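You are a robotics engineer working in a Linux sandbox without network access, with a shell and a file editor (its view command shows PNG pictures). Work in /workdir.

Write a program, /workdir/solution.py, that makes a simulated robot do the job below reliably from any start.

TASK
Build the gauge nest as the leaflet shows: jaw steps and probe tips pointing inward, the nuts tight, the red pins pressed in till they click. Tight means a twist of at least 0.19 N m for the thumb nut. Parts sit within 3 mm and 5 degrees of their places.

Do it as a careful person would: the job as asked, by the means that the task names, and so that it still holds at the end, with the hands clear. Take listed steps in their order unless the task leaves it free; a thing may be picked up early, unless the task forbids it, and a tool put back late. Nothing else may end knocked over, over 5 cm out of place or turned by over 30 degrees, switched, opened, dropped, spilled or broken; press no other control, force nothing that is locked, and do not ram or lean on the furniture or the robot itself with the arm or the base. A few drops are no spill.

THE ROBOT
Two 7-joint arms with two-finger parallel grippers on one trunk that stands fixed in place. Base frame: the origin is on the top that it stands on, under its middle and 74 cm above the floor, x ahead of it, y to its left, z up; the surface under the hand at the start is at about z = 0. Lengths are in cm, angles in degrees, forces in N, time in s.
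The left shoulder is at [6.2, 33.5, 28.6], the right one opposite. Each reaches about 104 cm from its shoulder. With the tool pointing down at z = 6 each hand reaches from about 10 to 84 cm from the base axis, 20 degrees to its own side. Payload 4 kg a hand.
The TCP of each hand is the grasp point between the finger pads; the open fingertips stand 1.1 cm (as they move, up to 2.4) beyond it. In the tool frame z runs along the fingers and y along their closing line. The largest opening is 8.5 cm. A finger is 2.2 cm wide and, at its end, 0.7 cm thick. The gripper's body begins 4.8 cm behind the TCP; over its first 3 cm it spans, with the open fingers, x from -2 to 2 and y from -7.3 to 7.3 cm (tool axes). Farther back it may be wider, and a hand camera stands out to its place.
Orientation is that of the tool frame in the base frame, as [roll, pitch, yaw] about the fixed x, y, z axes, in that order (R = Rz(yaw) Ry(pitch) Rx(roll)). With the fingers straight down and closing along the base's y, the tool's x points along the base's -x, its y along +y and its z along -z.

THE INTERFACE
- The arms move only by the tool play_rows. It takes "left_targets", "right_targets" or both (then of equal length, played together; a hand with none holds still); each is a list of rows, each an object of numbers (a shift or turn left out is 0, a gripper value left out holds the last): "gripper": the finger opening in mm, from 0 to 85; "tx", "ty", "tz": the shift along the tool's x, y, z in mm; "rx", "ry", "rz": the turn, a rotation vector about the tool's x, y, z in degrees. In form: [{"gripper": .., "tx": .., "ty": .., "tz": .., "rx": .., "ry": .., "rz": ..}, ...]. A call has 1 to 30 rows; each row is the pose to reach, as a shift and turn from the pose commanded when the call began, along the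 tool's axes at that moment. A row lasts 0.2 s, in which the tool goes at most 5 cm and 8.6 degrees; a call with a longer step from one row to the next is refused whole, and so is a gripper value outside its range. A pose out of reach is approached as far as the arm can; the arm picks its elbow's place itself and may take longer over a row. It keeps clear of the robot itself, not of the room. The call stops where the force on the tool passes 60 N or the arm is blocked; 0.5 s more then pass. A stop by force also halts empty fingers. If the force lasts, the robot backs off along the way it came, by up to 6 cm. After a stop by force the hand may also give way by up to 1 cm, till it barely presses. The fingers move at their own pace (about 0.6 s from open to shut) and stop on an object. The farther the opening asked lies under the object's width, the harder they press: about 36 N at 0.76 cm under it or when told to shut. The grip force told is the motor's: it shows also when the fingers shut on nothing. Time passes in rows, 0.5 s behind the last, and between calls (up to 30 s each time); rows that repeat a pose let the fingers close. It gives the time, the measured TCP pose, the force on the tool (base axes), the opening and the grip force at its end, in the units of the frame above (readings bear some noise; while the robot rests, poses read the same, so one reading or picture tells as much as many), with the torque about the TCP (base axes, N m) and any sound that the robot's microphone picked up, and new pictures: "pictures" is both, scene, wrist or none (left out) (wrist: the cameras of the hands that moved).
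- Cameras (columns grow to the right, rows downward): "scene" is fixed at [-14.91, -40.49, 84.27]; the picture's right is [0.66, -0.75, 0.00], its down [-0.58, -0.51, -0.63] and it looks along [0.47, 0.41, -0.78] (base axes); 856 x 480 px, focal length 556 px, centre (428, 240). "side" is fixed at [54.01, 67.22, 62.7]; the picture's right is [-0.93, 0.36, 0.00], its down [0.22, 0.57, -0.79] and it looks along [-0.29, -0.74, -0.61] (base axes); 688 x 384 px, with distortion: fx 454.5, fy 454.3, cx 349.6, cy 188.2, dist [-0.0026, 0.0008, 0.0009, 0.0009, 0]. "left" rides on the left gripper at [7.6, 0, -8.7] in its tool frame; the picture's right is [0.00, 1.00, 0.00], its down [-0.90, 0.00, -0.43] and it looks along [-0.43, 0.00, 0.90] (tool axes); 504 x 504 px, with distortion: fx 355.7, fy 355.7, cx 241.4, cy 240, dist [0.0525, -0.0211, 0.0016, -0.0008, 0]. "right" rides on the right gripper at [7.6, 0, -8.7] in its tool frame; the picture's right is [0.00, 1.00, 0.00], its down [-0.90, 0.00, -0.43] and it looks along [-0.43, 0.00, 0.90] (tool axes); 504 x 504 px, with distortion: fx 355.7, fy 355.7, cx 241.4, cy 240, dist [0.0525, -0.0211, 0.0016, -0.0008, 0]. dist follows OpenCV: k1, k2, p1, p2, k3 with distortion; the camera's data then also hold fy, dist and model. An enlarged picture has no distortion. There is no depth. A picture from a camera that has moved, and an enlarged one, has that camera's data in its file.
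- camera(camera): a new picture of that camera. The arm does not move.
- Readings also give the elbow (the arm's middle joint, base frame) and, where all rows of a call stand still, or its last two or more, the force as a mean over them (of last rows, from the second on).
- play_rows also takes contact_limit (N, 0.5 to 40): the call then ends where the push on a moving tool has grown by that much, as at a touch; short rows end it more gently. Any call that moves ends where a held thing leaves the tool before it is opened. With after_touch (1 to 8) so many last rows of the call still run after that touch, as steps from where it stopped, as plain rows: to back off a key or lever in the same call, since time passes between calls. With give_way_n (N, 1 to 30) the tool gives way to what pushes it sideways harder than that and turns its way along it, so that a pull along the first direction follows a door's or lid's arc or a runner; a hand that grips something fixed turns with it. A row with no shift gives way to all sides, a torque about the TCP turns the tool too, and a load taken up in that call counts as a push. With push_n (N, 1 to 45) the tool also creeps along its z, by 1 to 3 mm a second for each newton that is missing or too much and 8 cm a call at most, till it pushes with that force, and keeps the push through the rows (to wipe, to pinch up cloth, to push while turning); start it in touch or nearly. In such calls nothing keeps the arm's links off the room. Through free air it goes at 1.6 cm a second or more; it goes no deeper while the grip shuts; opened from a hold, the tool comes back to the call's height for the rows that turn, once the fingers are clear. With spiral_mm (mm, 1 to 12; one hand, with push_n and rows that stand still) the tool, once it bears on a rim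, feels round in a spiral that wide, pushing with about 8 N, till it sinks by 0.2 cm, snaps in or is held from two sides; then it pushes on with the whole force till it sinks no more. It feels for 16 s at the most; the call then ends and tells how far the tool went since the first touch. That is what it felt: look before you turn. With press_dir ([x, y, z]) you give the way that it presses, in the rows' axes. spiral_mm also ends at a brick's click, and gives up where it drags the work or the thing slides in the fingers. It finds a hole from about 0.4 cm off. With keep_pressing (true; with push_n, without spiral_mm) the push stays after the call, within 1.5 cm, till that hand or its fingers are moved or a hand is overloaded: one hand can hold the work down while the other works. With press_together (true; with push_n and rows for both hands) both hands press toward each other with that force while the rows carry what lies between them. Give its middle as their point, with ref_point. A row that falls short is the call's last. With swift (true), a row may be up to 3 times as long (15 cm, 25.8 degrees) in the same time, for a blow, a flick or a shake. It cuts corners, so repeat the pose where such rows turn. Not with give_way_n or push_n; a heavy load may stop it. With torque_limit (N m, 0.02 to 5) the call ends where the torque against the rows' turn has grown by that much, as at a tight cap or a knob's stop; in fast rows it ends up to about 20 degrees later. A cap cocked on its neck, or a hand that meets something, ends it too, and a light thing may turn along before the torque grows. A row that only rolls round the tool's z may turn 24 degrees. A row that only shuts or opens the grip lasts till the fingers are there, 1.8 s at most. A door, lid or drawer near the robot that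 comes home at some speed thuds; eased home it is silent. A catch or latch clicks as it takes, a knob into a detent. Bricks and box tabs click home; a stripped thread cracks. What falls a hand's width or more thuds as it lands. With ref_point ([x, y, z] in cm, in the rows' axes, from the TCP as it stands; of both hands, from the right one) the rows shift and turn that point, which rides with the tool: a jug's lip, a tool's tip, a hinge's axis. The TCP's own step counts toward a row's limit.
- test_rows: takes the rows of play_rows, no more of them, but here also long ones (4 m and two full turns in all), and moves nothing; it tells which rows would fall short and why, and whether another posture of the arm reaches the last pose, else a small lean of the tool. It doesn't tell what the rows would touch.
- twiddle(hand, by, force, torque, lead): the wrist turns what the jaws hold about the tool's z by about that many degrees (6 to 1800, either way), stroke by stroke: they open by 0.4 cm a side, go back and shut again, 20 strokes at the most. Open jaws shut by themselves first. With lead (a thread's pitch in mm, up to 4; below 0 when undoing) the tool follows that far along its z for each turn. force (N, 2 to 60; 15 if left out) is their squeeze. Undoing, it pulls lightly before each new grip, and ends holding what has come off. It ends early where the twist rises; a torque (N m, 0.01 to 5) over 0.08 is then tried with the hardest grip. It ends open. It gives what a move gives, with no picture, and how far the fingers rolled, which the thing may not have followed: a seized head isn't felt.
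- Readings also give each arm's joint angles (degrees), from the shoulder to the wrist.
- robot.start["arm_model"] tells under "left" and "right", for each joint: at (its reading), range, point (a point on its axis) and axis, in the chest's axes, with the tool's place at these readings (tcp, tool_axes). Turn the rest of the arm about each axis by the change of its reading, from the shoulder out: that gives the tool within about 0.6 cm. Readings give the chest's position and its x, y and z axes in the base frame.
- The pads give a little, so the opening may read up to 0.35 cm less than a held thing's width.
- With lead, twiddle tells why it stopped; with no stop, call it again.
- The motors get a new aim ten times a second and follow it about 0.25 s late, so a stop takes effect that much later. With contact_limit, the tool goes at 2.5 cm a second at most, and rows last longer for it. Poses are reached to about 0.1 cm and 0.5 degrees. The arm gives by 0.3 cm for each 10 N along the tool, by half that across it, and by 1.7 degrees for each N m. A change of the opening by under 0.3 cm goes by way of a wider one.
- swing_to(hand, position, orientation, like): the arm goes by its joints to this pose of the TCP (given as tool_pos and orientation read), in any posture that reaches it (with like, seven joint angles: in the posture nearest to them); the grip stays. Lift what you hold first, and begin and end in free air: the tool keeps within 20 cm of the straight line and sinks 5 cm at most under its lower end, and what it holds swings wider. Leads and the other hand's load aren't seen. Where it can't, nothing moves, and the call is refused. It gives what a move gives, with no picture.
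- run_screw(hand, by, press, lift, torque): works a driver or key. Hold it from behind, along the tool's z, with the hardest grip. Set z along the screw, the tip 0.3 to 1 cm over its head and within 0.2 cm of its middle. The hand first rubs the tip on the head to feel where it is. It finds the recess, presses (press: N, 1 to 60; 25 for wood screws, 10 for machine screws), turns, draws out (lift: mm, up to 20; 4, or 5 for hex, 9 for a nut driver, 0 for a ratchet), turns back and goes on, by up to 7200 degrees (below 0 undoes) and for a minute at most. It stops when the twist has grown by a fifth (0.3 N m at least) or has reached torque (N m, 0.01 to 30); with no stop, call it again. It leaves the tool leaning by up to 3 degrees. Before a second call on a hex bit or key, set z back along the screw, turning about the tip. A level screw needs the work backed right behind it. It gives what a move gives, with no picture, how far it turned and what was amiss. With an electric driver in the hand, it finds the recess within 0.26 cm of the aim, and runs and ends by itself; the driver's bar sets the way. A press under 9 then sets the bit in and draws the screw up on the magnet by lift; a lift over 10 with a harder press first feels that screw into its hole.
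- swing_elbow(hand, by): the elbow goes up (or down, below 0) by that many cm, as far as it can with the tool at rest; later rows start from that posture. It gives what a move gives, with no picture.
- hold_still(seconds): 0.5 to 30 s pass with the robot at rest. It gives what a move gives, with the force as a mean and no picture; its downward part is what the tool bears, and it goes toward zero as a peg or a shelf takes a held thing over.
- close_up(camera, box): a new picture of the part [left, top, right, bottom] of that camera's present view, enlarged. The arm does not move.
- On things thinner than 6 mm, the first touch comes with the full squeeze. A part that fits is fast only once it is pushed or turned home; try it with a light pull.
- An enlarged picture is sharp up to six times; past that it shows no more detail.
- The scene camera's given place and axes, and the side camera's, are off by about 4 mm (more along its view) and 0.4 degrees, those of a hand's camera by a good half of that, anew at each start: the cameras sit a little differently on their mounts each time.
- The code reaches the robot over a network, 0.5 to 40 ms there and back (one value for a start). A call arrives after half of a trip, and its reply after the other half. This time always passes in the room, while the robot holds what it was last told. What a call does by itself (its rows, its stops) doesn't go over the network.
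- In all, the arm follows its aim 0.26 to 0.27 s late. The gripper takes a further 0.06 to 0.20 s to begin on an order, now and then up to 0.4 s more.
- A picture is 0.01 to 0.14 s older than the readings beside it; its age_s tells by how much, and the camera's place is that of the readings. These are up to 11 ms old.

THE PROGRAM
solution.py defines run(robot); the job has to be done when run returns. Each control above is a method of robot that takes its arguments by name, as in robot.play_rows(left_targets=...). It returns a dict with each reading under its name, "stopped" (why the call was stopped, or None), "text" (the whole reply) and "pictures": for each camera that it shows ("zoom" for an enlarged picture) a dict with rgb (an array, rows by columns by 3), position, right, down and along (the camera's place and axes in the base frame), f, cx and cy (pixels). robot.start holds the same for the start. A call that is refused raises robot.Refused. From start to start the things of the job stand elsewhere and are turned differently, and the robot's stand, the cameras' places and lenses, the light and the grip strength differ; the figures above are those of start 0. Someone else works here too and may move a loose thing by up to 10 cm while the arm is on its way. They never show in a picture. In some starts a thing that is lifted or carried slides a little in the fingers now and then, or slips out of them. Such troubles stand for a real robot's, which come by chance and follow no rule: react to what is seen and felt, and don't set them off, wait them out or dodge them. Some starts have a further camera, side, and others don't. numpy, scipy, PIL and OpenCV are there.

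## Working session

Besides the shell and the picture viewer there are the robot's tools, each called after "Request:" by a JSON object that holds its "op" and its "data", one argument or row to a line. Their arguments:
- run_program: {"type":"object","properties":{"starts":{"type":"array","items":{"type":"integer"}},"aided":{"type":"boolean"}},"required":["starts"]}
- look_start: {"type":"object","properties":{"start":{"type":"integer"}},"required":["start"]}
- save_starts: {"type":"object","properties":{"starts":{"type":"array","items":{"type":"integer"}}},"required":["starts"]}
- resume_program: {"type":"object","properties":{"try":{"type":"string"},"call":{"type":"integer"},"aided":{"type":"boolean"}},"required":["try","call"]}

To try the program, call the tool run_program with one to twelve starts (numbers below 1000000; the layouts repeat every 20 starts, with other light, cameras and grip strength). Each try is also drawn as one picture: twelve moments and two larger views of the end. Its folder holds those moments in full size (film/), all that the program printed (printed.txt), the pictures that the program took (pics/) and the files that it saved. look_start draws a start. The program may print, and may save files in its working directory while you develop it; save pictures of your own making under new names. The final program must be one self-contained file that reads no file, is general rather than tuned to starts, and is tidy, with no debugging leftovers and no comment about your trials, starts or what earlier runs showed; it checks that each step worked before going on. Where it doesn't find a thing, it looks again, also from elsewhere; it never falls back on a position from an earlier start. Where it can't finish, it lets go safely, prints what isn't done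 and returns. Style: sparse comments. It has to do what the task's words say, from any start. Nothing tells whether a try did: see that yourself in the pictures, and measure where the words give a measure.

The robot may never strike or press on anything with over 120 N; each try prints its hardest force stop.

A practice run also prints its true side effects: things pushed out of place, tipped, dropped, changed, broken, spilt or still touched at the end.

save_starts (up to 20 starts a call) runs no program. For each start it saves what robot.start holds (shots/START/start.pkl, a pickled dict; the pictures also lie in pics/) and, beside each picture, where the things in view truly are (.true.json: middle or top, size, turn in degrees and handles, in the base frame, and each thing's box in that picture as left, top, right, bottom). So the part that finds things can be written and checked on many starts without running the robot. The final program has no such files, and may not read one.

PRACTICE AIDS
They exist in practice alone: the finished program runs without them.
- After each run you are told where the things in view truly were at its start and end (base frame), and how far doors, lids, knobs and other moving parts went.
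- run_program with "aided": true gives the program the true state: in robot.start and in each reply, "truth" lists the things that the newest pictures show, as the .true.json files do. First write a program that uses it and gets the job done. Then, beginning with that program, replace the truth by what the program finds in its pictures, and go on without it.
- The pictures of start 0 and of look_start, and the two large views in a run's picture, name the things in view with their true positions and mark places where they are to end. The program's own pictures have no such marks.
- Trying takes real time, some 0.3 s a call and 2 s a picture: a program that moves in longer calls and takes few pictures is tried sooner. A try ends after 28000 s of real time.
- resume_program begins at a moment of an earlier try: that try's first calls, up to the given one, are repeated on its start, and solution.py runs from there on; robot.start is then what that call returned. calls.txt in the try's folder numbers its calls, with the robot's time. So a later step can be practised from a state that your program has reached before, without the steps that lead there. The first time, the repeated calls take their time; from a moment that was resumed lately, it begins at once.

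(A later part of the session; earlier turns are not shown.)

```bash
cd /workdir && cat src/e_scene.py
```

```text
# ---------------------------------------------------------------- what lies where

GOOD = 0.4


def resting(kind, R, xy, floor):
    """The pose with orientation R whose middle is over xy and whose lowest point is on the floor."""
    corners = np.vstack(SHAPES[kind].hulls) @ R.T
    middle = (corners.min(0) + corners.max(0)) / 2
    return pose([xy[0] - middle[0], xy[1] - middle[1], floor - corners[:, 2].min()], R)


def rest_of(kind, T):
    """Index of the nearest resting attitude, and the rotation that brings T into it."""
    up = T[2, :3]
    spin = rot(Z, heading(up)) if kind in ROUND else np.eye(3)
    i = int(np.argmax([up @ spin @ u for u in RESTS[kind]]))
    return i, align(T[:3, :3] @ spin @ RESTS[kind][i], Z)


def nearest(kind, T, like):
    """The pose that puts a part where T does and is turned most like the other pose."""
    return pose(T[:3, 3], align(like[:3, 2], T[:3, 2]) @ like[:3, :3]) if kind in ROUND else T


def lookalikes(kind, T):
    """The poses in which a part fills much the same space as at T."""
    middle = pose(SHAPES[kind].bounds.mean(0))
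    turns = [turn(X, a) @ turn(Z, b) for a in (0, 90, 180, 270) for b in (0, 180)] if kind == 'jaw' else [np.eye(4)]
    return [T @ middle @ R @ inv(middle) for R in turns]


def in_hand(part, view, pads, expected):
    """The pose of a held part: near the expected one, unless it has plainly slid or turned between the pads."""
    def ranked(poses, sigma, spans):
        return sorted((fit(part, T, [view], sigma, spans, pads[:3, :3]) for T in poses), key=lambda T: -view.judge(part, T)[2])

    def slides(T, *ranges):
        return [pads @ pose([x, 0, z]) @ turn(Y, a) @ inv(pads) @ T for x, z, a in itertools.product(*ranges)]

    coarse, fine, loose = (0.5, 0.3), (0.3, 0.2, 0.12, 0.08, 0.05), (0.5, 0.06, 0.4, 0.4, 10, 0.4)
    kept = ranked([expected], (0.2, 0.08, 0.05, 0.5, 2, 0.5), fine)[0]
    _, score, length = view.judge(part, kept)
    if score > 0.78 and norm(kept[:3, 3] - expected[:3, 3]) < 0.2:
        return kept
    poses = ranked(slides(expected, (-0.8, 0, 0.8), (-0.3, 0.4), range(-36, 37, 12)), loose, coarse)[:5]
    poses = ranked([kept] + poses, loose, fine)
    if part.kind == 'jaw':
        others = [P for T in lookalikes(part.kind, poses[0]) for P in slides(T, (-0.4, 0.4), [0], (-10, 0, 10))]
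        poses = ranked(poses[:1] + ranked(others, loose, coarse)[:5], loose, fine)
    return poses[0] if view.judge(part, poses[0])[2] > length + 0.1 * abs(length) + 0.3 else kept


class Scene:
    """The things on the table, kept up to date from the views."""

    def __init__(self):
        self.things, self.last_seen = [], {}
        self.plate = self.leaflet = self.table = None

    def of_kind(self, kind):
        return [t for t in self.things if t.kind == kind]

    def loose(self, kind=None):
        return [t for t in self.things if t.seat is None and t.kind in ([kind] if kind else PARTS)]

    def open_seats(self):
        taken = [t.seat for t in self.things]
        return [seat for seat in SEATS if seat not in taken]

    def floors(self, P, margin):
        r = norm((P - self.plate.T[:3, 3])[:2]) - PLATE_RADIUS
        return [z for z, ok in ((0, r > -margin), (PLATE_TOP, r < margin)) if ok]

    def lay_out(self, views):
        """Finds the table's outline, the plate and the leaflet in a map of where the mat shows."""
        cell, corner = 0.5, np.array([-15.0, -80.0, 0.5])
        P = np.stack(np.meshgrid(np.arange(210), np.arange(320), [0]), -1)[:, :, 0] * cell + corner
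        mat, seen = np.zeros(P.shape[:2], np.float32), np.zeros(P.shape[:2], bool)
        for view in views:
            view.render([])
            shown = ~view.hidden(P, None, 6)
            mat, seen = np.maximum(mat, view.likeness(view.project(P))[..., MAT] * shown), seen | shown
        regions, n = ndimage.label(ndimage.binary_opening(mat > 0.5, iterations=2))
        large = np.isin(regions, 1 + np.flatnonzero(np.bincount(regions.ravel())[1:] > 800))
        if not large.any():
            return False
        self.table = cv2.convexHull(P[large][:, :2].astype(np.float32))[:, 0]
        solid = ((1 - 2 * mat) * seen * self.on_table(P, 0)).astype(np.float32)
        x, y = np.meshgrid(*[np.arange(-50, 51) * cell] * 2)

        def place(weights, yaws):
            found = []
            for yaw in yaws:
                c, s, _ = polar(1, yaw)
                match = cv2.filter2D(solid, -1, weights(c * x + s * y, c * y - s * x).astype(np.float32),
                                     borderType=cv2.BORDER_CONSTANT)
                found.append((match.max(), yaw, P.reshape(-1, 3)[match.argmax()] * [1, 1, 0]))
            _, yaw, at = max(found, key=lambda f: f[0])
            return pose(at, rot(Z, yaw))

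        def marks(T):
            shape = SHAPES['plate']
            W = apply(T, shape.centres)
            return sum(view.likeness(view.project(W))[range(len(W)), shape.tints] @ ~view.hidden(W, None) for view in views)

        T = place(lambda a, b: 4.0 * (np.hypot(a, b) < PLATE_RADIUS) - 3.0 * (np.hypot(a, b) < PLATE_RADIUS + 2), [0])
        self.plate = Thing('plate', max((T @ turn(Z, yaw) for yaw in range(0, 360, 2)), key=marks))
        T = place(lambda a, b: 2.0 * (abs(a) < 21) * (abs(b - 3) < 3) - 1.0 * (abs(a) < 24) * (abs(b - 1.5) < 4.5),
                  range(-130, -49, 2))
        self.leaflet = Thing('leaflet', T)
        self.things = [self.plate, self.leaflet]
        for thing in self.things:
            thing.T = fit(thing, thing.T, views, (1, 1, 0.01, 0.01, 0.01, 3), (1.0, 0.7, 0.5, 0.3))
        return max(view.judge(self.plate, self.plate.T)[1] for view in views) > 0.25

    def place_leaflet(self, views):
        for view in views:
            view.render(self.things)
        poses = [fit(self.leaflet, self.leaflet.T @ pose([x, 0, 0]), views, (2, 2, 0.01, 0.01, 0.01, 3), (1.2, 0.7, 0.4))
                 for x in range(-6, 7, 2)]
        self.leaflet.T = max(poses, key=lambda T: sum(view.judge(self.leaflet, T)[2] for view in views))

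    def height_in_seat(self, part, nest, views):
        """How far above its seat a part shows in the views; None if it is not there or sits askew."""
        goal, found = nest @ seat_pose(part.seat), []
        for lift in (0, 0.4, 0.8) if part.kind in ('nut', 'pin') else (0,):
            sigma = (0.05, 0.05, 0.3, 1, 1, 1) if part.kind != 'probe' else (0.2, 0.2, 0.1, 2, 2, 2)
            T = fit(part, shifted(goal, lift * Z), views, sigma, (0.3, 0.2, 0.12, 0.08))
            verdicts = np.array([view.judge(part, T) for view in views])
            found.append((verdicts[:, 2].sum(), verdicts[:, 1].max(), T))
        _, part.score, T = max(found, key=lambda f: f[0])
        off, goal = apply(T, part.centre) - apply(goal, part.centre), nearest(part.kind, goal, T)
        # The empty rails look somewhat like a jaw.
        shown = part.score > (0.63 if part.kind == 'jaw' else GOOD)
        return off[2] if shown and norm(off[:2]) < 0.25 and apart(T, goal)[1] < 4.5 else None

    def adopt(self, view, kind):
        """Books the parts of a kind that have come to lie in a seat by themselves."""
        for seat in (s for s in self.open_seats() if s.kind == kind):
            part = Thing(kind, view.arm.nest @ seat_pose(seat))
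            part.seat, part.fast = seat, kind not in ('nut', 'pin')
            others = [t for t in self.things if t.seat or t.kind != kind or norm(t.middle - part.middle) > 1.5]
            view.render(others)
            if view.judge(part, part.T)[0] > 0.6:
                height = self.height_in_seat(part, view.arm.nest, [view])
                if height is not None and height < SETTLED[kind] and part.score > 0.6:
                    self.things = others + [part]

    def on_table(self, P, margin):
        along = np.roll(self.table, -1, 0) - self.table
        inward = unit(np.c_[-along[:, 1], along[:, 0]])
        return np.all([P[..., :2] @ n > corner @ n + margin for corner, n in zip(self.table, inward)], 0)

    def footing(self, thing, T):
        """How far a thing at pose T floats over the table and the firm things; below zero it sinks into them."""
        P = apply(T, thing.shape.skin)
        firm = [t for t in self.things if t.seat or t.kind not in PARTS and thing.kind in PARTS]
        return min(P[:, 2].min(), least(gaps(P, 0, [t for t in firm if t is not thing])))

    def propped(self, thing, T):
        """Whether anything but the table or the plate's face is near enough to hold a part at a slant."""
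        P = apply(T, thing.shape.skin)
        found = gaps(P + [0, 0, 0.3], 0, [t for t in self.things if t is not thing])
        return len(self.floors(apply(T, thing.centre), thing.size)) > 1 or sum((g < 0.6).sum() for g in found) > (P[:, 2].min() > 0.9)

    def merit(self, thing, T, views):
        """The length of edge that a pose explains, less if it is an unusual one or could not last."""
        attitude, level = rest_of(thing.kind, T)
        odds = 1 - 0.3 * ramp(abs(self.footing(thing, T)), 0.15, 0.8)
        if attitude:
            odds *= 0.92 if any(view.pixels(1, T[:3, 3]) > 20 for view in views) else 0.8
        if norm(rotvec(level)) > 0.5:
            odds *= 0.88 if thing.kind in PARTS and self.propped(thing, T) else 0.6
        return odds * sum(view.judge(thing, T)[2] for view in views)

    def credible(self, thing, T, view):
        return abs(self.footing(thing, T)) < 1.2 and self.merit(thing, T, [view]) > (4.5 if thing.kind == 'jaw' else 3)

    def refine(self, thing, T, views):
        """The likeliest pose near T: as fitted, settled along the line of sight, or lying flat."""
        spans = (0.3, 0.2, 0.1)
        T = fit(thing, T, views, (1, 1, 0.6, 8, 8, 10), (0.5,) + spans)
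        middle, level = apply(T, thing.centre), rest_of(thing.kind, T)[1]
        found, sight = [T], unit(middle - views[-1].eye)
        if abs(self.footing(thing, T)) > 0.15:
            for _ in range(6):
                T = shifted(T, sight * np.clip(self.footing(thing, T), -0.7, 0.7))
            found.append(fit(thing, T, views, (0.5, 0.5, 0.03, 4, 4, 4), spans))
        for floor in self.floors(middle, 1.5):
            flat = resting(thing.kind, level @ T[:3, :3], middle, floor)
            rise = apply(flat, thing.centre)[2] - middle[2]
            flat = shifted(flat, rise * (sight / min(sight[2], -0.3) - Z) * [1, 1, 0])
            found.append(fit(thing, flat, views, (1, 1, 0.005, 0.05, 0.05, 10), spans))
        return max(found, key=lambda T: self.merit(thing, T, views))

    def follow(self, thing, view):
        """Refits a known thing with a new view. False if it is not there, None if the view does not tell."""
        if view.judge(thing, thing.T)[0] < 0.6:
            return None
        for earlier in (thing.views[-2:], [])[not thing.views:]:
            views = earlier + [view]
            T = self.refine(thing, fit(thing, thing.T, [view], (0.5, 0.5, 0.3, 3, 3, 6), (0.8, 0.4)), views)
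            scores = [v.judge(thing, T)[1] for v in views]
            if min(scores) > GOOD and any(self.credible(thing, T, v) for v in views):
                thing.T, thing.views, thing.score = T, views, scores[-1]
                return True
        far = view.pixels(1, thing.middle) < 20
        return None if far and len(thing.views) > 1 and view.judge(thing, thing.T)[1] > 0.7 * GOOD else False

    def locate(self, thing, view, middle):
        """Gives a thing the pose near a point, in any attitude, that suits this and its earlier views best."""
        poses = [fit(thing, T, [view], (1, 1, 1, 15, 15, 15), (0.4, 0.25, 0.15)) for T in view.match(thing.kind, middle, 10)]
        poses.sort(key=lambda T: -view.judge(thing, T)[2])
        if view.judge(thing, poses[0])[1] < 0.8 * GOOD:
            return False
        poses = lookalikes(thing.kind, poses[0]) + poses[1:4] + [thing.T] * bool(thing.views)
        poses = [self.refine(thing, T, [view]) for T in poses]
        T = max(poses, key=lambda T: self.merit(thing, T, [view]) + max(0, self.merit(thing, T, thing.views[-2:])) / 2)
        shown, score, _ = view.judge(thing, T)
        if shown < 0.6 or score < GOOD or not self.credible(thing, T, view):
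            return False
        thing.T, thing.score = T, score
        return True

    def identify(self, view, kinds, middle):
        """The thing of one of the kinds that shows best near a point, or None."""
        things = [thing for kind in kinds for thing in [Thing(kind, np.eye(4))] if self.locate(thing, view, middle)]
        return max(things, key=lambda t: self.merit(t, t.T, [view]), default=None)

    def forget(self, thing):
        self.things.remove(thing)
        self.last_seen[thing.kind] = thing.middle

    def residue(self, view):
        """How badly each pixel suits what is known to be there, at half size."""
        tint = np.where((view.owner < 0) & ~self.on_table(view.at_height(view.grid(), 0.5), 0.5), ANY, view.tint)
        explained = np.max([view.like[::2, ::2, t] * ndimage.binary_dilation(tint == t) for t in range(ANY)], 0) / 255
        return (1 - explained) * ~ndimage.binary_dilation(tint == ANY, iterations=2)

    def examine(self, thing, view):
        """Refits a thing with a close view, trying all its attitudes afresh. False if it is not there."""
        view.render([t for t in self.things if t is not thing])
        self.locate(thing, view, thing.middle)
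        seen = self.follow(thing, view)
        if seen is False:
            self.forget(thing)
        return bool(seen)

    def point_at(self, view, uv):
        return view.at_height(uv, self.floors(view.at_height(uv, 2), 0.01)[-1] + 1.1)

    def blobs(self, view):
        """Patches of unexplained colour, the largest first, each with the kinds that it could be."""
        found = []
        labels, n = ndimage.label(ndimage.binary_opening(self.residue(view) > 0.6, np.ones((2, 2))))
        for k in range(n):
            uv = np.argwhere(labels == k + 1)[:, ::-1] * 2.0
            point = self.point_at(view, uv[np.linalg.norm(uv - uv.mean(0), axis=1).argmin()])
            area = view.likeness(uv).sum(0) * 4 / view.pixels(1, point) ** 2
            whole = view.inside(uv, 3).all()
            kinds = [kind for kind, likely in (
                ('cone', area[BLUE] > 4), ('nut', area[GOLD] > 0.8), ('pin', area[RED] > 0.8),
                ('probe', area[CAP] > 0.3 and area[GOLD] < 0.8 or area[METAL] > 3), ('jaw', whole and 3 < area[METAL] < 40),
                ('stand', area[DARK] > 20), ('rest', area[DARK] > 30)) if likely]
            found += [(area[ANY], point, kinds)] if kinds else []
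        return [f[1:] for f in sorted(found, key=lambda f: -f[0])]

    def scratches(self, view):
        """Places where the plate's face shows edges that do not belong there, as a grey part on it does."""
        uv, _, strength = view.ridges
        uv = uv[view.bare(uv) & (view.read(view.tint, uv) == DISC) & (strength > 0.5)]
        radius = view.pixels(2.5, self.plate.middle)
        for _ in range(5):
            if len(uv) > radius:
                densest = uv[cKDTree(uv).query_ball_point(uv, radius, return_length=True).argmax()]
                near = np.linalg.norm(uv - densest, axis=1) < radius
                yield self.point_at(view, uv[near].mean(0))
                uv = uv[~near]

    def update(self, view, wanted=None):
        """Checks the known loose things against a view, and explains what else shows in it."""
        view.render(self.things)
        gone = [t for t in self.things if t.kind in COUNT and t.seat is None and self.follow(t, view) is False]
        for thing in gone:
            self.forget(thing)
        view.render(self.things)
        tried = []
        for _ in range(25):
            blob = next((b for b in self.blobs(view) if sum(norm(b[0] - p) < 0.6 for p in tried) < 2), None)
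            if blob is None:
                break
            point, kinds = blob
            thing = self.identify(view, kinds, point)
            tried += [point] if thing and self.add(thing, view) else [point, point]
        for point in self.scratches(view) if wanted in ('jaw', 'probe') else ():
            thing = len(self.of_kind(wanted)) < COUNT[wanted] and self.identify(view, [wanted], point)
            if thing and thing.score > 0.6 and view.bare(view.project(view.edges(thing, thing.T)[0])).mean() > 0.35:
                self.add(thing, view)

    def add(self, thing, view):
        """Takes in a newly seen thing, in place of any older entry for it."""
        twins = [t for t in self.of_kind(thing.kind) if norm(t.middle - thing.middle) < max(1.5, 0.4 * thing.size)]
        if any(t.seat or view in t.views and t.score > thing.score for t in twins):
            return False
        thing.views, thing.setbacks = [view], max((t.setbacks for t in twins), default=0)
        self.things = [t for t in self.things if t not in twins] + [thing]
        view.draw(thing)
        return True
```

```bash
cd /workdir && cat src/f_plan.py
```

```text
# ---------------------------------------------------------------- grasps and places

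Grip = collections.namedtuple('Grip', 'point axis width depths cost')
Grasp = collections.namedtuple('Grasp', 'arm tool hover width opening')

# Where the pads go, the line on which they close (None: across a round part), and how far the tips pass the point.
GRIPS = dict(
    cone=[Grip((0, 0, 4.6), None, 2.6, (0.8, 0.4, 0.1), 0), Grip((0, 0, 1.5), None, 5.4, (0.9, 0.4), 2)],
    jaw=[Grip((x, 0, z), Y, 1.98, (0.55, 0.85, 0.3, 0.15), along + up)
         for x, along in ((-0.5, 0), (0.3, 0.6), (-1.3, 0.6)) for z, up in ((1.3, 0), (0.9, 1), (0.5, 1.5))]
    + [Grip((0, y, z), X, 4.76, (0.6, 0.25), 2) for y in (0, -0.4, 0.4) for z in (0.7, 0.3)]
    + [Grip((-0.5, y, 0.9), Z, 1.8, (0.5,), 2) for y in (-0.4, 0.4)],
    nut=[Grip((0, 0, 1.2), None, 2.42, (0.8, 0.55, 0.3, 0.05), 0)]
    + [Grip((0, 0, z), None, 2.42, (0.45, 0.25), 2.5) for z in (0.8, 1.55)],
    probe=[Grip((0, 0, z), None, 1.2, (0.55, 0.35, 0.15), cost)
           for z, cost in ((0.9, 0), (0.3, 0.5), (1.6, 0.6), (2.4, 1.5), (-2.6, 2), (-3.4, 3))]
    + [Grip((0, 0, -1.1), None, 1.67, (0.45, 0.3, 0.15), 1.5)],
    pin=[Grip((0, 0, 2.4), None, 1.49, (0.5, 0.25, 0.05), 0), Grip((0, 0, 1.52), None, 2.2, (0.55, 0.25), 2)])
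# How many regrasps part each resting attitude from the usual one.
REGRASPS = dict(cone=[0, 1, 1.5, 2], jaw=[0, 1, 1, 2, 1], nut=[0, 0.6, 1, 2], probe=[0], pin=[0, 1.2, 1, 2])


def lean(T):
    return angle_between(T[:3, 2], -Z)


def spins(kind, hold, T):
    """The poses that put a part where T does, with a round part turned so that the fingers close level."""
    if kind not in ROUND:
        return [T]
    if abs(T[2, 2]) > 0.99:
        return [T @ turn(Z, a) for a in range(0, 360, 15)]
    a = heading(np.cross(Z, T[:3, 2]) @ T[:3, :3]) - heading(hold[1, :3])
    return [T @ turn(Z, a), T @ turn(Z, a + 180)]


def strain(q):
    """Cost of a posture close to a joint limit, with a stretched wrist or across the other arm."""
    return float(ramp(abs(q[5]), 22, 4) * 2 + ramp(abs(q[6]), 120, 160) + ramp(q[3], 130, 141) + ramp(q[3], 45, 22)
                 + ramp(abs(q[5]), 95, 110) + 1.5 * ramp(q[0], 45, 90))


def travel(a, b):
    return float(np.abs(a - b).max()) / 200


def cramp(found):
    return float(sum(1.2 * np.exp(-g.min() / 0.3) + 0.1 * np.exp(-g / 0.3).sum() for g in found))


class Planner:
    def __init__(self, scene, arms):
        self.scene, self.arms, self.tried = scene, arms, []
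        self.mast = Thing('robot', np.eye(4), mast_shape())
        self.fixed = {arm: [self.mast, arm.column, other.column, other.limbs(other.solve(other.home), (8, 8, 11), 4)]
                      for arm, other in (arms, arms[::-1])}

    def obstacles(self, arm, skip):
        return self.fixed[arm] + [t for t in self.scene.things if t is not skip]

    def room(self, arm, q, opening, skip=None, load=np.zeros((0, 3))):
        """The gaps around an arm and its load in a posture."""
        P, slack = arm.envelope(q, opening)
        P, slack = np.vstack([P, load]), np.r_[slack, np.zeros(len(load))]
        found = gaps(P, slack, self.obstacles(arm, skip)) + [(P[:, 2] - slack).min(keepdims=True) - 0.15]
        if self.scene.table is not None:
            low, high = self.scene.table.min(0) - [12, 3], self.scene.table.max(0) + [-2, 3]
            found.append((np.minimum(P[:, :2] - low, high - P[:, :2]).min(1) - slack).min(keepdims=True))
        return found

    def crowding(self, arm, T, opening, skip=None, margin=-0.1):
        """Cost of what comes close to the arm at a tool pose; infinite inside the margin or out of reach."""
        q = arm.solve(T)
        if q is None:
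            return math.inf
        found = self.room(arm, q, opening, skip)
        return math.inf if least(found) < margin else cramp(found) + 4 * (least(found) < 0.05)

    def clear_way(self, arm, a, b, margin):
        """Whether an arm keeps the margin between two postures, or what it has of it at their ends."""
        def clearance(q):
            load = apply(arm.forward(q)[2] @ arm.hold, arm.held.shape.points[::3]) if arm.held else np.zeros((0, 3))
            return least(self.room(arm, q, arm.opening, arm.held, load))

        postures = np.linspace(a, b, 3 + int(np.abs(a - b).max() / 3))
        first, last = clearance(a) - 0.25, clearance(b) - 0.25
        return last > -0.25 and all(clearance(q) > min(margin, first + 6 * travel(a, q), last + 6 * travel(q, b))
                                    for q in postures[1:-1])

    def exits(self, arm, T, q, margin):
        """Clear ways from a pose to more open ones: up, in toward the shoulder or aside, and then upright."""
        yield [], q
        inward, upright = heading(arm.shoulder - T[:3, 3]), align(T[:3, 2], -Z) @ T[:3, :3]
        shifts = [polar(r, inward, up) for r, up in ((0, 3), (0, 7), (0, 12), (0, 20), (8, 7), (16, 14), (26, 22))]
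        for shift in shifts + [polar(10, inward + a, 12) for a in (60, -60, 120, -120, 180)]:
            for R in (T[:3, :3], upright) if shift[2] > 10 and lean(T) > 20 else (T[:3, :3],):
                poses = [shifted(T, 3 * Z)] * bool(shift[:2].any()) + [pose(T[:3, 3] + shift, R)]
                qs = [q] + [arm.solve(P) for P in poses]
                if all(b is not None for b in qs) and all(self.clear_way(arm, *ab, margin) for ab in zip(qs, qs[1:])):
                    yield poses, qs[-1]

    def route(self, arm, T):
        """The poses through which an arm swings to T without a touch, or None."""
        q = arm.solve(T)
        for margin in (0.8, 0.2) if q is not None else ():
            if self.clear_way(arm, arm.joints, q, margin):
                return [T]
            starts, ends = list(self.exits(arm, arm.aim, arm.joints, margin)), list(self.exits(arm, T, q, margin))
            ways = [(travel(arm.joints, a) + travel(a, b) + travel(b, q) + 0.1 * len(out + back), a, b, out + back[::-1])
                    for out, a in starts for back, b in ends]
            for _, a, b, way in sorted(ways, key=lambda w: w[0]):
                if self.clear_way(arm, a, b, margin):
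                    return way + [T]
        return None

    def vantage(self, arm, point, distance, rolls=range(-150, 151, 30), tilts=(12, 0, 24, -12, 36, -24)):
        """The handiest tool pose from which the camera looks at a point, or None."""
        found = []
        for roll in rolls:
            for k, tilt in enumerate(tilts):
                T = arm.facing(point, roll, tilt)
                T = shifted(T, -T[:3, :3] @ (LENS + distance * SIGHT))
                q = arm.solve(T)
                if q is not None:
                    found.append((0.2 * k + strain(q) + travel(q, arm.joints) + self.shunned(T), T))
        found.sort(key=lambda f: f[0])
        return next((T for _, T in found if self.crowding(arm, T, 8.5, margin=1.4) < math.inf), None)

    def shunned(self, tool):
        return 2.0 * sum(norm(tool[:3, 3] - T[:3, 3]) < 2.5 and close(tool, T, 2.5, 20) for T in self.tried) ** 1.5

    def spots(self, arm, part):
        """A few free places on the table that this arm reaches well, each with a cost."""
        P = np.stack(np.meshgrid(np.arange(10, 60, 2.0), np.arange(-45, 50, 2.0), [0.0]), -1).reshape(-1, 3)
        P = P[self.scene.on_table(P, 10)]
        taken = np.vstack([apply(t.T, t.shape.points[::2])[:, :2] for t in self.scene.things if t is not part])
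        posts = np.array([[0, 0]] + [a.shoulder[:2] for a in self.arms])
        room = np.minimum(cKDTree(taken).query(P[:, :2])[0] - max(1, part.size - 1.4), cKDTree(posts).query(P[:, :2])[0] - 14)
        worth = np.minimum(room, 6) - 0.03 * np.linalg.norm(P - part.middle, axis=1)
        worth -= 9 * (np.linalg.norm(P - self.scene.plate.T[:3, 3], axis=1) < PLATE_RADIUS + 4)
        worth -= 9 * (apply(inv(self.scene.leaflet.T), P)[:, 1] > -3)
        worth -= 0.4 * np.maximum(abs(np.linalg.norm((P - arm.shoulder)[:, :2], axis=1) - 44) - 16, 0)
        chosen = []
        for i in np.argsort(-worth):
            if len(chosen) < 4 and room[i] > 2.5 and all(norm(P[i] - p) > 10 for p, _ in chosen):
                chosen.append((P[i], 0.5 * (worth.max() - worth[i])))
        return chosen

    def awkwardness(self, part, T):
        """Cost of taking a part that lies at T with the hand slanted so that it can then be stood upright."""
        if part.kind == 'probe' or abs(T[2, 2]) > 0.99:
            return 0.0
        z, y, costs = -unit(Z + T[:3, 2]), unit(np.cross(Z, T[:3, 2])), [12]
        for arm, k in itertools.product(self.arms, (1, -1)):
            tool = pose(apply(T, part.centre) - 2.2 * z + 0.5 * Z, np.c_[np.cross(k * y, z), k * y, z])
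            cost = self.crowding(arm, tool, 2 * part.size + 1.5, part, 0.05)
            if cost < math.inf and self.crowding(arm, shifted(tool, 6 * Z - 6 * z), 8.5, part, 1.0) < math.inf:
                costs.append(cost + strain(arm.solve(tool)))
        return min(costs)

    def goals(self, arm, part, seats):
        """Where a part may go, as (cost, pose, seat): its free seats, or else the table."""
        out = []
        for seat in seats:
            T = arm.nest @ seat_pose(seat)
            if least(gaps(apply(T, part.shape.points), 0, [t for t in self.scene.loose() if t is not part])) > 0.1:
                out.append((0.0, T, seat))
        regrasps = REGRASPS[part.kind][rest_of(part.kind, part.T)[0]]
        for spot, cost in self.spots(arm, part):
            for up, steps in zip(RESTS[part.kind], REGRASPS[part.kind]):
                idle = (3 * part.moves + 24 * (steps > 0)) * (steps == regrasps)
                for yaw in range(0, 360, 360 if part.kind in ROUND and abs(up[2]) > 0.99 else 30):
                    if steps <= regrasps:
                        T = resting(part.kind, rot(Z, yaw) @ align(up, Z), spot, 0)
                        out.append(((6 + idle) * bool(seats) + 5 * steps + cost + self.awkwardness(part, T), T, None))
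        return out

    def placement(self, arm, part, hold, width, goals, start=None, bound=math.inf):
        """The cheapest (cost, part pose, seat) among the goals for a part held so."""
        found, best = [], (bound, None, None)
        hand = hand_shape(round(width + 0.5, 1)).points
        for cost, goal, seat in goals:
            for T in spins(part.kind, hold, goal) if cost < bound else ():
                tool = T @ inv(hold)
                if tool[2, 2] > -0.45:
                    continue
                drop = 0 if seat else max(0, 0.3 - (hand @ tool[2, :3]).min() - tool[2, 3])
                q = arm.solve(shifted(tool, drop * Z)) if drop <= 0.7 else None
                if q is not None and not (drop and part.kind == 'pin'):
                    extra = (lean(tool) / (25 if seat else 45)) ** 2 + 4 * drop + strain(q) + self.shunned(tool)
                    found.append((cost + extra + (0 if start is None else travel(q, start)), shifted(T, drop * Z), seat))
        for cost, T, seat in sorted(found, key=lambda f: f[0]):
            if cost >= best[0]:
                break
            tool = T @ inv(hold)
            cost += self.crowding(arm, tool, width + 0.5, part, -0.03)
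            if cost < best[0] and self.crowding(arm, shifted(tool, 6 * Z), width + 0.5, part, 0.5) < math.inf:
                best = cost, T, seat
        return best

    @staticmethod
    def approaches(part):
        """All ways to set the pads on a part, as (cost, tool pose, width)."""
        R = part.T[:3, :3]
        for grip in GRIPS[part.kind]:
            if grip.axis is None:
                level = heading(np.cross(Z, R[:, 2]) @ R)
                lines = [R @ polar(1, level + a) for a in range(0, 360, 15)]
            else:
                lines = [R @ grip.axis, -R @ grip.axis]
            point = apply(part.T, grip.point)
            for y in (y for y in lines if abs(y[2]) < 0.72):
                for tilt in (0, 12, -12, 24, -24, 35, -35, 45, -45, 56, -56):
                    z = rot(y, tilt) @ unit(y * y[2] - Z)
                    x = np.cross(y, z)
                    for k, depth in enumerate(grip.depths):
                        for off in (0, -0.5, 0.5)[:1 if part.kind == 'probe' else 3]:
                            cost = grip.cost + 0.25 * k + 1.5 * (depth < 0.2) + 2 * abs(off) + 3 * abs(y[2])
                            p = point + off * x - z * (fingertip(grip.width) - depth)
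                            yield cost + (tilt / 35) ** 2, pose(p, np.c_[x, y, z]), grip.width

    def hover(self, arm, tool, opening, part):
        """A pose from which the camera sees the part and the hand has a clear run down to it, or None."""
        low = shifted(tool, 2.3 * Z)
        for up, back in ((6, 6), (8, 2), (3, 8), (7, 0)):
            T = shifted(tool, up * Z - back * tool[:3, 2])
            if self.crowding(arm, T, 8.5, margin=0.6) < math.inf and all(
                    self.crowding(arm, P, opening, part, 0.0) < math.inf for P in (low, (low + T) / 2)):
                return T
        return None

    def grasp(self, part, seats, arms):
        """The best way to take a part, judged together with putting it where it has to go."""
        goals = {arm: self.goals(arm, part, seats) for arm in arms}
        onward, best = {}, (65.0, None)
        for base, tool, width in sorted(self.approaches(part), key=lambda a: a[0]):
            if base + min(min(onward.values(), default=0), 3) >= best[0]:
                break
            hand = apply(tool, hand_shape(round(width + 0.16, 2)).points)
            if hand[:, 2].min() < 0.12 or least(gaps(hand, 0, [part])) < 0.05:
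                continue
            hold = inv(tool) @ part.T
            for arm in arms:
                q, key = arm.solve(tool), (arm, *np.rint(8 * hold[:3, 2 if part.kind in ROUND else 0:]).ravel())
                if q is None:
                    continue
                cost = base + strain(q) + travel(q, arm.joints) + self.shunned(tool)
                if cost + onward.get(key, 0) >= best[0] or self.crowding(arm, tool, width + 0.16, part) == math.inf:
                    continue
                near, opening = min((self.crowding(arm, tool, width + extra, part) + dear, width + extra)
                                    for extra, dear in ((1.5, 0), (0.9, 0.4), (0.5, 1.2)))
                if cost + near < best[0] and key not in onward:
                    onward[key] = self.placement(arm, part, hold, width, goals[arm], bound=best[0])[0]
                cost += near + onward.get(key, math.inf)
                hover = self.hover(arm, tool, opening, part) if cost < best[0] else None
                if hover is not None:
                    best = cost, Grasp(arm, tool, hover, width, opening)
        return best[1]

    def shove(self, part):
        """A push with shut fingers that takes a part into the open, as (arm, first tool pose, shift), or None."""
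        P, middle, found = apply(part.T, part.shape.points), part.middle, []
        others = [self.mast] + [a.column for a in self.arms] + [t for t in self.scene.things if t is not part]
        upper, now = P[P[:, 2] > middle[2]], min(least(gaps(P, 0, others)), 0)
        for angle, length in itertools.product(range(0, 360, 15), (5, 3)):
            way = polar(1, angle)
            side = np.cross(Z, way)
            if not self.scene.on_table(middle + length * way, 6) or any(
                    least(gaps(P + s * way + 0.1 * Z, 0, others)) < now - 0.1 for s in np.arange(0.5, length, 0.5)):
                continue
            worth = cramp([g - 1 for g in gaps(upper + length * way, 0, others)]) / 10 - 0.1 * length
            for off, flip, tilt, depth in itertools.product((0, 0.5, -0.5), (1, -1), (0, 25, -25), (0.45, 0.15)):
                R = rot(side, tilt) @ np.c_[flip * way, -flip * side, -Z]
                behind = -((P - middle) @ way)[abs((P - middle) @ side - off) < 1.5].min()
                tip = middle + off * side - (behind + 1.5 + 0.5 * (tilt < 0)) * way + (0.45 * (tilt != 0) - depth) * Z
                found.append((worth + abs(off) + abs(tilt) / 25 - depth, pose(tip - fingertip(0) * R[:, 2], R),
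                              (length + 0.4) * way))
        best = 20.0, None
        for cost, tool, shift in sorted(found, key=lambda f: f[0]):
            for arm in self.arms:
                total = cost + 2 * self.shunned(tool)
                for step in (0, shift, shift / 2, 6 * Z, shift + 6 * Z):
                    total += self.crowding(arm, shifted(tool, step), 0, part, 0.0) / 3 if total < best[0] else 0
                if total < best[0]:
                    best = total, (arm, tool, shift)
        return best[1]
```

```bash
cd /workdir && cat src/g_job.py
```

```text
# ---------------------------------------------------------------- the job

NUT_TORQUE, THREAD_LEAD, PIN_FORCE = 0.28, 1.0, 22
MOST_STEPS, MOST_FAILURES = 130, 40
# Tool position, roll and tilt of the first look round.
SURVEY = dict(left=[((36, 42, 30), 0, 10), ((34, 12, 30), -60, 10), ((22, 4, 28), 0, 5)],
              right=[((40, -16, 32), 0, 15), ((24, -8, 28), 0, -8), ((34, -34, 30), 20, 0)])


class Cell:
    def __init__(self, robot):
        self.link = Link(robot)
        self.arms = self.left, self.right = Arm(self.link, 'left'), Arm(self.link, 'right')
        self.scene = Scene()
        self.planner = Planner(self.scene, self.arms)
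        self.stage, self.doubts, self.failures = None, [], 0

    # ------------------------------------------------------------ moving and looking

    def go(self, arm, T):
        """Takes an arm through free air to a pose, with the other arm out of the way."""
        other = self.arms[arm is self.left]
        if T is not arm.home and not other.parked:
            self.go(other, other.home)
        way = self.planner.route(arm, T)
        if way is None:
            self.planner.tried.append(T)
            raise Trouble(f'no free way for the {arm.name} arm')
        for P in way:
            arm.swing(P)

    def look(self, arm, point=None, radius=0.0):
        """The whole view of a hand's camera, or an enlarged part of it around a point."""
        box = [0, 0, 504, 504]
        if point is not None:
            q = apply(inv(arm.tool), point) - LENS
            depth = max(q @ SIGHT, 5)
            half = np.clip(355.7 * radius / depth, 50, 252)
            uv = [241.4, 240] + 355.7 * np.array([q[1], q @ np.cross(SIGHT, Y)]) / depth
            u, v = np.clip(uv, half, 504 - half)
            box = [float(b) for b in (u - half, v - half, u + half, v + half)]
        picture = self.link.call('close_up', camera=arm.name, box=box)['pictures']['zoom']
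        view = View(picture, arm, [self.planner.mast] + self.left.body() + self.right.body())
        view.render(self.scene.things)
        return view

    def look_at(self, arm, part):
        return self.look(arm, part.middle, part.size + 1.3)

    def visit(self, point, distance):
        """Points a camera at a place, from a side not used there before. Returns its arm."""
        for arm in sorted(self.arms, key=lambda a: 15 * a.parked + abs(norm((point - a.shoulder)[:2]) - 40)):
            T = self.planner.vantage(arm, point, distance)
            if T is not None:
                self.go(arm, T)
                self.planner.tried.append(T)
                if arm.opening < 8:
                    arm.fingers(8.5)
                return arm
        raise Trouble('a place cannot be looked at')

    def survey(self):
        views = []
        for arm in self.arms[::-1]:
            arm.line(shifted(arm.aim, [min(0, 42 - arm.aim[0, 3]), 0, max(0, 31 - arm.aim[2, 3])]))
        with contextlib.suppress(Trouble):
            self.go(self.right, self.right.home)
        if not self.right.parked:
            self.go(self.left, self.left.home)
        for arm in self.arms:
            for p, roll, tilt in SURVEY[arm.name]:
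                with contextlib.suppress(Trouble):
                    self.go(arm, arm.facing(p + self.failures % 4 * Z, roll + self.failures % 3 * 10, tilt))
                    views.append(self.look(arm))
        if not self.scene.lay_out(views):
            raise Trouble('the base plate is not in sight')
        for arm in self.arms[::-1]:
            views += self.calibrate(arm, [v for v in views if v.arm is arm])
        self.scene.place_leaflet(views)
        for view in views:
            self.scene.update(view)
        self.stage = PARTS[0]

    def calibrate(self, arm, earlier):
        """Fits the plate's pose and the camera's true mount to views of the plate from all sides."""
        plate, views, arm.mount = self.scene.plate, [], np.eye(4)
        for roll, distance in ((-125, 21), (-45, 27), (35, 21), (125, 25)):
            T = self.planner.vantage(arm, plate.T[:3, 3], distance + self.failures % 4, (roll, roll - 20, roll + 20))
            if T is not None:
                with contextlib.suppress(Trouble):
                    self.go(arm, T)
                    views.append(self.look(arm))
        for spans in ((0.8, 0.6, 0.4, 0.3), (0.2, 0.15, 0.1, 0.1)):
            for view in earlier + views:
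                view.render(self.scene.things)
            plate.T = fit(plate, plate.T, earlier + views, (1, 1, 0.005, 0.02, 0.02, 3), spans, arm=arm)
        if len(views) < 2 or np.median([v.judge(plate, plate.T)[1] for v in views]) < GOOD:
            raise Trouble(f'the {arm.name} camera does not make out the plate')
        arm.nest = plate.T
        return views

    def search(self, kind, points):
        """Looks at the points in turn until one more part of the kind shows."""
        known = len(self.scene.of_kind(kind))
        for point in points:
            with contextlib.suppress(Trouble):
                view = self.look(self.visit(point * [1, 1, 0], 26))
                if kind == self.stage:
                    self.scene.adopt(view, kind)
                self.scene.update(view, kind)
            if len(self.scene.of_kind(kind)) > known:
                return True
        return False

    def comb(self, kind):
        """Searches the whole table, nearest to the last sighting first."""
        plate = self.scene.plate.middle
        start = self.scene.last_seen.get(kind, plate)
        grid = [np.array([x, y, 0.0]) for x in (8, 24, 40, 56) for y in range(-54, 60, 18)] + [plate, plate]
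        grid = sorted((p for p in grid if self.scene.on_table(p, 2)), key=lambda p: norm(p - start))
        if not self.search(kind, [start, start] + grid):
            self.failures += MOST_FAILURES // 4
            raise Trouble(f'no loose {kind} is to be seen')

    def inspect(self, arm, part):
        """Takes a wide and a close look at a loose part. False if it is not lying there after all."""
        self.scene.update(self.look(arm))
        if part not in self.scene.things:
            return False
        view = self.look_at(arm, part)
        if part.kind == self.stage:
            self.scene.adopt(view, part.kind)
        return part in self.scene.things and self.scene.examine(part, view)

    # ------------------------------------------------------------ taking a part

    def approach(self, part, seats, grasp):
        """Brings a hand over the part and measures it there. None if that changed the plan."""
        for _ in range(3):
            arm, tool = grasp.arm, grasp.tool
            try:
                self.go(arm, grasp.hover)
            except Trouble:
                self.planner.tried.append(tool)
                raise
            if arm.opening < 5:
                arm.fingers(6)
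            if not self.inspect(arm, part):
                return None
            grasp = self.planner.grasp(part, seats, [arm])
            if grasp is None or close(grasp.tool, tool, 2.5, 35):
                return grasp
        return None

    def pick(self, part, grasp):
        """Takes up a part. False if it has moved away meanwhile."""
        arm, tool, before = grasp.arm, grasp.tool, part.T
        arm.fingers(grasp.opening)
        there = arm.line(shifted(tool, 2.3 * Z))
        if there and (self.scene.follow(part, self.look_at(arm, part)) is False
                      or norm(part.middle - apply(before, part.centre)) > 0.8):
            arm.rise(6)
            return False
        tool = nearest(part.kind, part.T, before) @ inv(before) @ tool
        if there:
            arm.line(tool, 0.5, contact_limit=6)
        hold = inv(tool) @ part.T
        hold[[0, 2], 3] = (inv(arm.tool) @ part.T)[[0, 2], 3]
        if norm(arm.tool[:3, 3] - tool[:3, 3]) < 0.3:
            arm.fingers(0)
            if -0.4 < arm.opening - grasp.width < 0.25:
                self.scene.things.remove(part)
                arm.held, arm.hold, arm.width = part, hold, grasp.width
                if arm.line(shifted(arm.aim, 1.5 * Z), 0.5, contact_limit=14):
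                    return arm.rise(5.5)
                arm.held = None
                self.scene.things.append(part)
            arm.fingers(grasp.opening)
        self.planner.tried.append(tool)
        arm.rise(7)
        raise Trouble(f'the {part.kind} could not be taken')

    def measure_hold(self, arm):
        """Sees how the part sits between the pads. False if it cannot be made out."""
        part, tool = arm.held, arm.tool
        expected = tool @ arm.hold
        view = self.look(arm, apply(expected, part.centre), part.size + 1.5)
        T = in_hand(part, view, tool @ pose([0, 0, fingertip(arm.width) - 0.5]), expected)
        part.score = view.judge(part, T)[1]
        if part.score > GOOD:
            arm.hold = inv(tool) @ T
        return part.score > GOOD

    def free(self, part, seats):
        """Makes room round a part that cannot be taken: moves a neighbour away or pushes the part into the open."""
        if not self.inspect(self.visit(part.middle, 22), part):
            return
        if part.setbacks < 3 and self.planner.grasp(part, seats, self.arms):
            return
        P = apply(part.T, part.shape.points)
        for other in self.scene.loose():
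            if other is not part and other.setbacks < 2 and least(gaps(P, 1.5, [other])) < 1.0:
                grasp = self.planner.grasp(other, [], self.arms)
                if grasp:
                    other.setbacks += 1
                    return self.move(other, [], grasp)
        push = self.planner.shove(part)
        if push is None:
            raise Trouble(f'no way to take the {part.kind}')
        arm, tool, shift = push
        self.planner.tried.append(tool)
        self.go(arm, shifted(tool, 6 * Z))
        arm.fingers(0)
        if arm.line(tool, 0.5, contact_limit=5):
            arm.line(shifted(tool, shift), 0.4, contact_limit=6)
            part.T, part.views = shifted(part.T, (arm.tool[:3, 3] - tool[:3, 3]) * [1, 1, 0]), []
            arm.line(shifted(arm.aim, -0.3 * unit(shift)))
        arm.rise(7)
        self.scene.update(self.look(self.visit(part.middle, 24)))

    # ------------------------------------------------------------ putting a part down

    def deliver(self, arm, seats):
        """Puts the held part into a seat, or down on the table if that cannot be done from this grip."""
        part, misses = arm.held, 0
        for attempt in range(8):
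            goals = self.planner.goals(arm, part, seats if attempt < 5 else [])
            _, goal, seat = self.planner.placement(arm, part, arm.hold, arm.width, goals, arm.joints)
            if goal is None:
                break
            planned = goal @ inv(arm.hold)
            try:
                self.go(arm, shifted(planned, (ENTRY[part.kind] + 1.2 if seat else 3.0) * Z))
            except Trouble:
                if arm.opening < arm.width - 0.6:
                    raise
                self.planner.tried.append(planned)
                continue
            seen = self.measure_hold(arm)
            goal = nearest(part.kind, goal, arm.tool @ arm.hold)
            tool = goal @ inv(arm.hold)
            if seat and not seen:
                self.planner.tried.append(planned)
            elif close(tool, planned, 1.5, 12) and self.planner.crowding(arm, tool, arm.width, part, -0.15) < math.inf:
                if self.insert(arm, tool, seat, misses > 0) if seat else self.set_down(arm, tool):
                    return self.release(arm, goal, seat)
                misses += 1
                if misses == 3:
                    self.doubts.append((part.kind, [goal[:3, 3]]))
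        raise Trouble(f'no place for the {part.kind}')

    def set_down(self, arm, tool):
        self.planner.tried.append(tool)
        arm.held.moves += 1
        arm.line(shifted(tool, 0.5 * Z), 0.5, contact_limit=4)
        if norm(arm.tool[:3, 3] - tool[:3, 3]) > 0.8:
            arm.rise(4)
            return False
        arm.line(shifted(tool, -0.12 * Z), 0.06, contact_limit=2)
        return True

    def insert(self, arm, tool, seat, feel):
        """Lowers the held part into its seat, if asked feeling round for it. True if it went in."""
        entry, settled = ENTRY[seat.kind], SETTLED[seat.kind]

        def height():
            return arm.tool[2, 3] - tool[2, 3]

        def lower(to, step, force):
            return arm.line(shifted(arm.aim, (tool[2, 3] + to - arm.aim[2, 3]) * Z), step, contact_limit=force)

        above = shifted(tool, (entry + 0.25) * Z)
        arm.line(above)
        for _ in range(2):
            miss = (above[:3, 3] - arm.tool[:3, 3]) * [1, 1, 0]
            if norm(miss) > 0.06:
                arm.line(shifted(arm.aim, 0.7 * miss))
        if lower(entry - 0.35, 0.1, 4):
            lower(settled - 0.5, 0.16, 6)
        if height() > settled and feel:
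            arm.push(8, 2, spiral_mm=3)
            if settled < height() < entry - 0.3:
                lower(settled - 0.5, 0.16, 6)
        if height() < settled:
            return True
        arm.line(shifted(arm.aim, (entry + 1.0 - height()) * Z), 0.6)
        return False

    def release(self, arm, goal, seat):
        part, self.link.clicked = arm.held, False
        if seat and part.kind == 'pin':
            arm.push(PIN_FORCE)
        arm.held = None
        part.T, part.views, part.seat, part.setbacks = goal, [], seat, 0
        part.fast = self.link.clicked if part.kind == 'pin' else part.kind != 'nut'
        self.scene.things.append(part)
        arm.fingers(arm.width + 0.6)
        arm.rise(2, 0.7)
        arm.rise(6)
        if seat:
            self.confirm(arm, part)

    def move(self, part, seats, grasp):
        grasp = self.approach(part, seats, grasp)
        if grasp and self.pick(part, grasp):
            self.deliver(grasp.arm, seats)

    # ------------------------------------------------------------ making parts fast

    def over(self, part, height, opening, sweep=0):
        """Brings an upright hand over a seated part, clear for a roll of sweep degrees either way.

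        Returns the arm and the pose at which its fingertips are at the height above the part's seat.
        """
        found = []
        for arm, roll in itertools.product(self.arms, range(-150, 151, 15)):
            T = arm.facing(apply(arm.nest @ seat_pose(part.seat), (height + fingertip(opening)) * Z), roll, 0)
            poses = [T @ turn(Z, r) for r in range(-sweep, sweep + 1, 20)] + [shifted(T, 4 * Z)]
            cost = np.mean([self.planner.crowding(arm, P, opening, part) for P in poses])
            if cost < math.inf:
                cost += np.mean([strain(arm.solve(P)) for P in poses]) + travel(arm.solve(T), arm.joints)
                found.append((cost + self.planner.shunned(T), arm, T))
        if not found:
            raise Trouble(f'no room over the {part.kind}')
        _, arm, T = min(found, key=lambda f: f[0])
        self.planner.tried.append(T)
        self.go(arm, shifted(T, 4 * Z))
        arm.fingers(opening)
        return arm, T

    def tighten(self, nut):
        """Runs a nut down its stud until the twist reaches the set torque."""
        arm, T = self.over(nut, 1.2, 3.6, 80)
        if arm.line(T, 0.5, contact_limit=8):
            for _ in range(5):
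                reply = arm.moved(self.link.call('twiddle', hand=arm.name, by=1800, force=15, torque=NUT_TORQUE,
                                                 lead=THREAD_LEAD), None)
                nut.fast = 'rose to the torque' in reply['text']
                if nut.fast:
                    break
        return arm

    def press(self, pin):
        """Presses a pin with the shut fingertips until it clicks or is seen to be down."""
        arm, T = self.over(pin, 3.0, 0)
        self.link.clicked = False
        arm.line(T, 0.3, contact_limit=5)
        arm.push(PIN_FORCE + 8)
        pin.fast = self.link.clicked or arm.tool[2, 3] < T[2, 3] + 0.08
        return arm

    def fasten(self, part):
        part.setbacks += 1
        if part.setbacks > 3:
            raise Defeat(f'the {part.kind} does not come fast')
        arm = self.tighten(part) if part.kind == 'nut' else self.press(part)
        arm.rise(2, 0.7)
        arm.rise(6)
        self.confirm(arm, part)

    def confirm(self, arm, part):
        """Checks by eye, if need be from a second side, that a part sits in its seat."""
        views = []
        for _ in range(2):
            arm = self.visit(part.middle, 20) if views else arm
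            views.append(self.look_at(arm, part))
            height = self.scene.height_in_seat(part, arm.nest, views)
            if height is not None and height < (0.25 if part.fast else SETTLED[part.kind] + 0.2):
                return
        if height is not None and part.kind in ('nut', 'pin'):
            part.fast = False
        else:
            part.seat, part.fast = None, False
            self.scene.examine(part, views[-1])
        raise Trouble(f'the {part.kind} is not down in its seat')

    def verify(self):
        """Looks over the nest, and closer at any part that does not show well. Jaws are left out once under nuts."""
        arm = self.visit(self.scene.plate.middle, 24)
        view = self.look(arm, self.scene.plate.middle, PLATE_RADIUS + 1)
        for part in [t for t in self.scene.things if t.seat and (t.kind != 'jaw' or self.stage == 'jaw')]:
            height = self.scene.height_in_seat(part, arm.nest, [view])
            if height is None or height > 0.25:
                self.confirm(self.visit(part.middle, 20), part)

    # ------------------------------------------------------------ the order of work

    def undone(self):
        done = [t.seat for t in self.scene.things if t.fast]
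        return [seat for seat in SEATS if seat not in done]

    def in_the_way(self, part):
        seats = [Thing(s.kind, self.scene.plate.T @ seat_pose(s)) for s in self.scene.open_seats()]
        return least(gaps(apply(part.T, part.shape.points), 1.0, seats)) < 1.0

    def advance(self):
        """Moves one part out of the way of the work or toward its seat."""
        seats = [seat for seat in self.undone() if seat.kind == self.stage]
        if not self.scene.loose(self.stage):
            return self.comb(self.stage)
        blocking = [t for t in self.scene.loose() if self.in_the_way(t)]
        busy = min(self.arms, key=lambda a: a.parked)
        part = min(blocking + self.scene.loose(self.stage), key=lambda t: 30 * t.setbacks - 100 * (t in blocking)
                   - 50 * (t.kind != self.stage) - 20 * t.score + norm(t.middle - busy.shoulder) / 3)
        seats = seats if part.kind == self.stage else []
        part.setbacks += 1
        grasp = part.setbacks % 4 and self.planner.grasp(part, seats, self.arms)
        if grasp:
            self.move(part, seats, grasp)
        else:
            self.free(part, seats)

    def step(self):
        """Does what is due next. True when nothing is left."""
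        unfastened = [t for t in self.scene.things if t.seat and not t.fast]
        due = next((seat.kind for seat in self.undone()), 'done')
        if self.stage is None:
            self.survey()
        elif self.doubts:
            self.search(*self.doubts.pop())
        elif unfastened:
            self.fasten(unfastened[0])
        elif due != self.stage:
            self.verify()
            self.stage = due
        else:
            self.advance()
        return self.stage == 'done'

    def let_go(self):
        """Sets down whatever the hands still hold and lifts them clear."""
        for arm in self.arms:
            if arm.held:
                kind, site, arm.held = arm.held.kind, arm.tool[:3, 3], None
                self.scene.last_seen[kind] = site
                self.doubts.append((kind, [site, site, self.scene.plate.middle]))
                if arm.opening > arm.width - 0.4:
                    arm.line(shifted(arm.aim, -min(arm.aim[2, 3], 15) * Z), 0.5, contact_limit=4)
                    arm.fingers(arm.width + 0.8)
            if arm.aim[2, 3] < 11:
                arm.rise(11 - arm.aim[2, 3])

    def build(self):
        for _ in range(MOST_STEPS):
            try:
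                self.let_go()
                if self.step():
                    return
            except Trouble as trouble:
                print(f'Trying again: {trouble}')
                self.failures += 1
            if self.failures >= MOST_FAILURES:
                break
        raise Defeat('too many steps went wrong')

    def withdraw(self):
        self.let_go()
        for arm in sorted(self.arms, key=lambda a: a.parked):
            if not arm.parked:
                self.go(arm, arm.home)


def run(robot):
    cell = Cell(robot)
    try:
        cell.build()
    except Defeat as reason:
        print(f'Stopped: {reason}')
    with contextlib.suppress(Trouble):
        cell.withdraw()
    undone = ', '.join(f'{seat.kind} {seat.index + 1}' for seat in cell.undone())
    print(f'Not done: {undone}' if undone else 'The gauge nest is built.')
```

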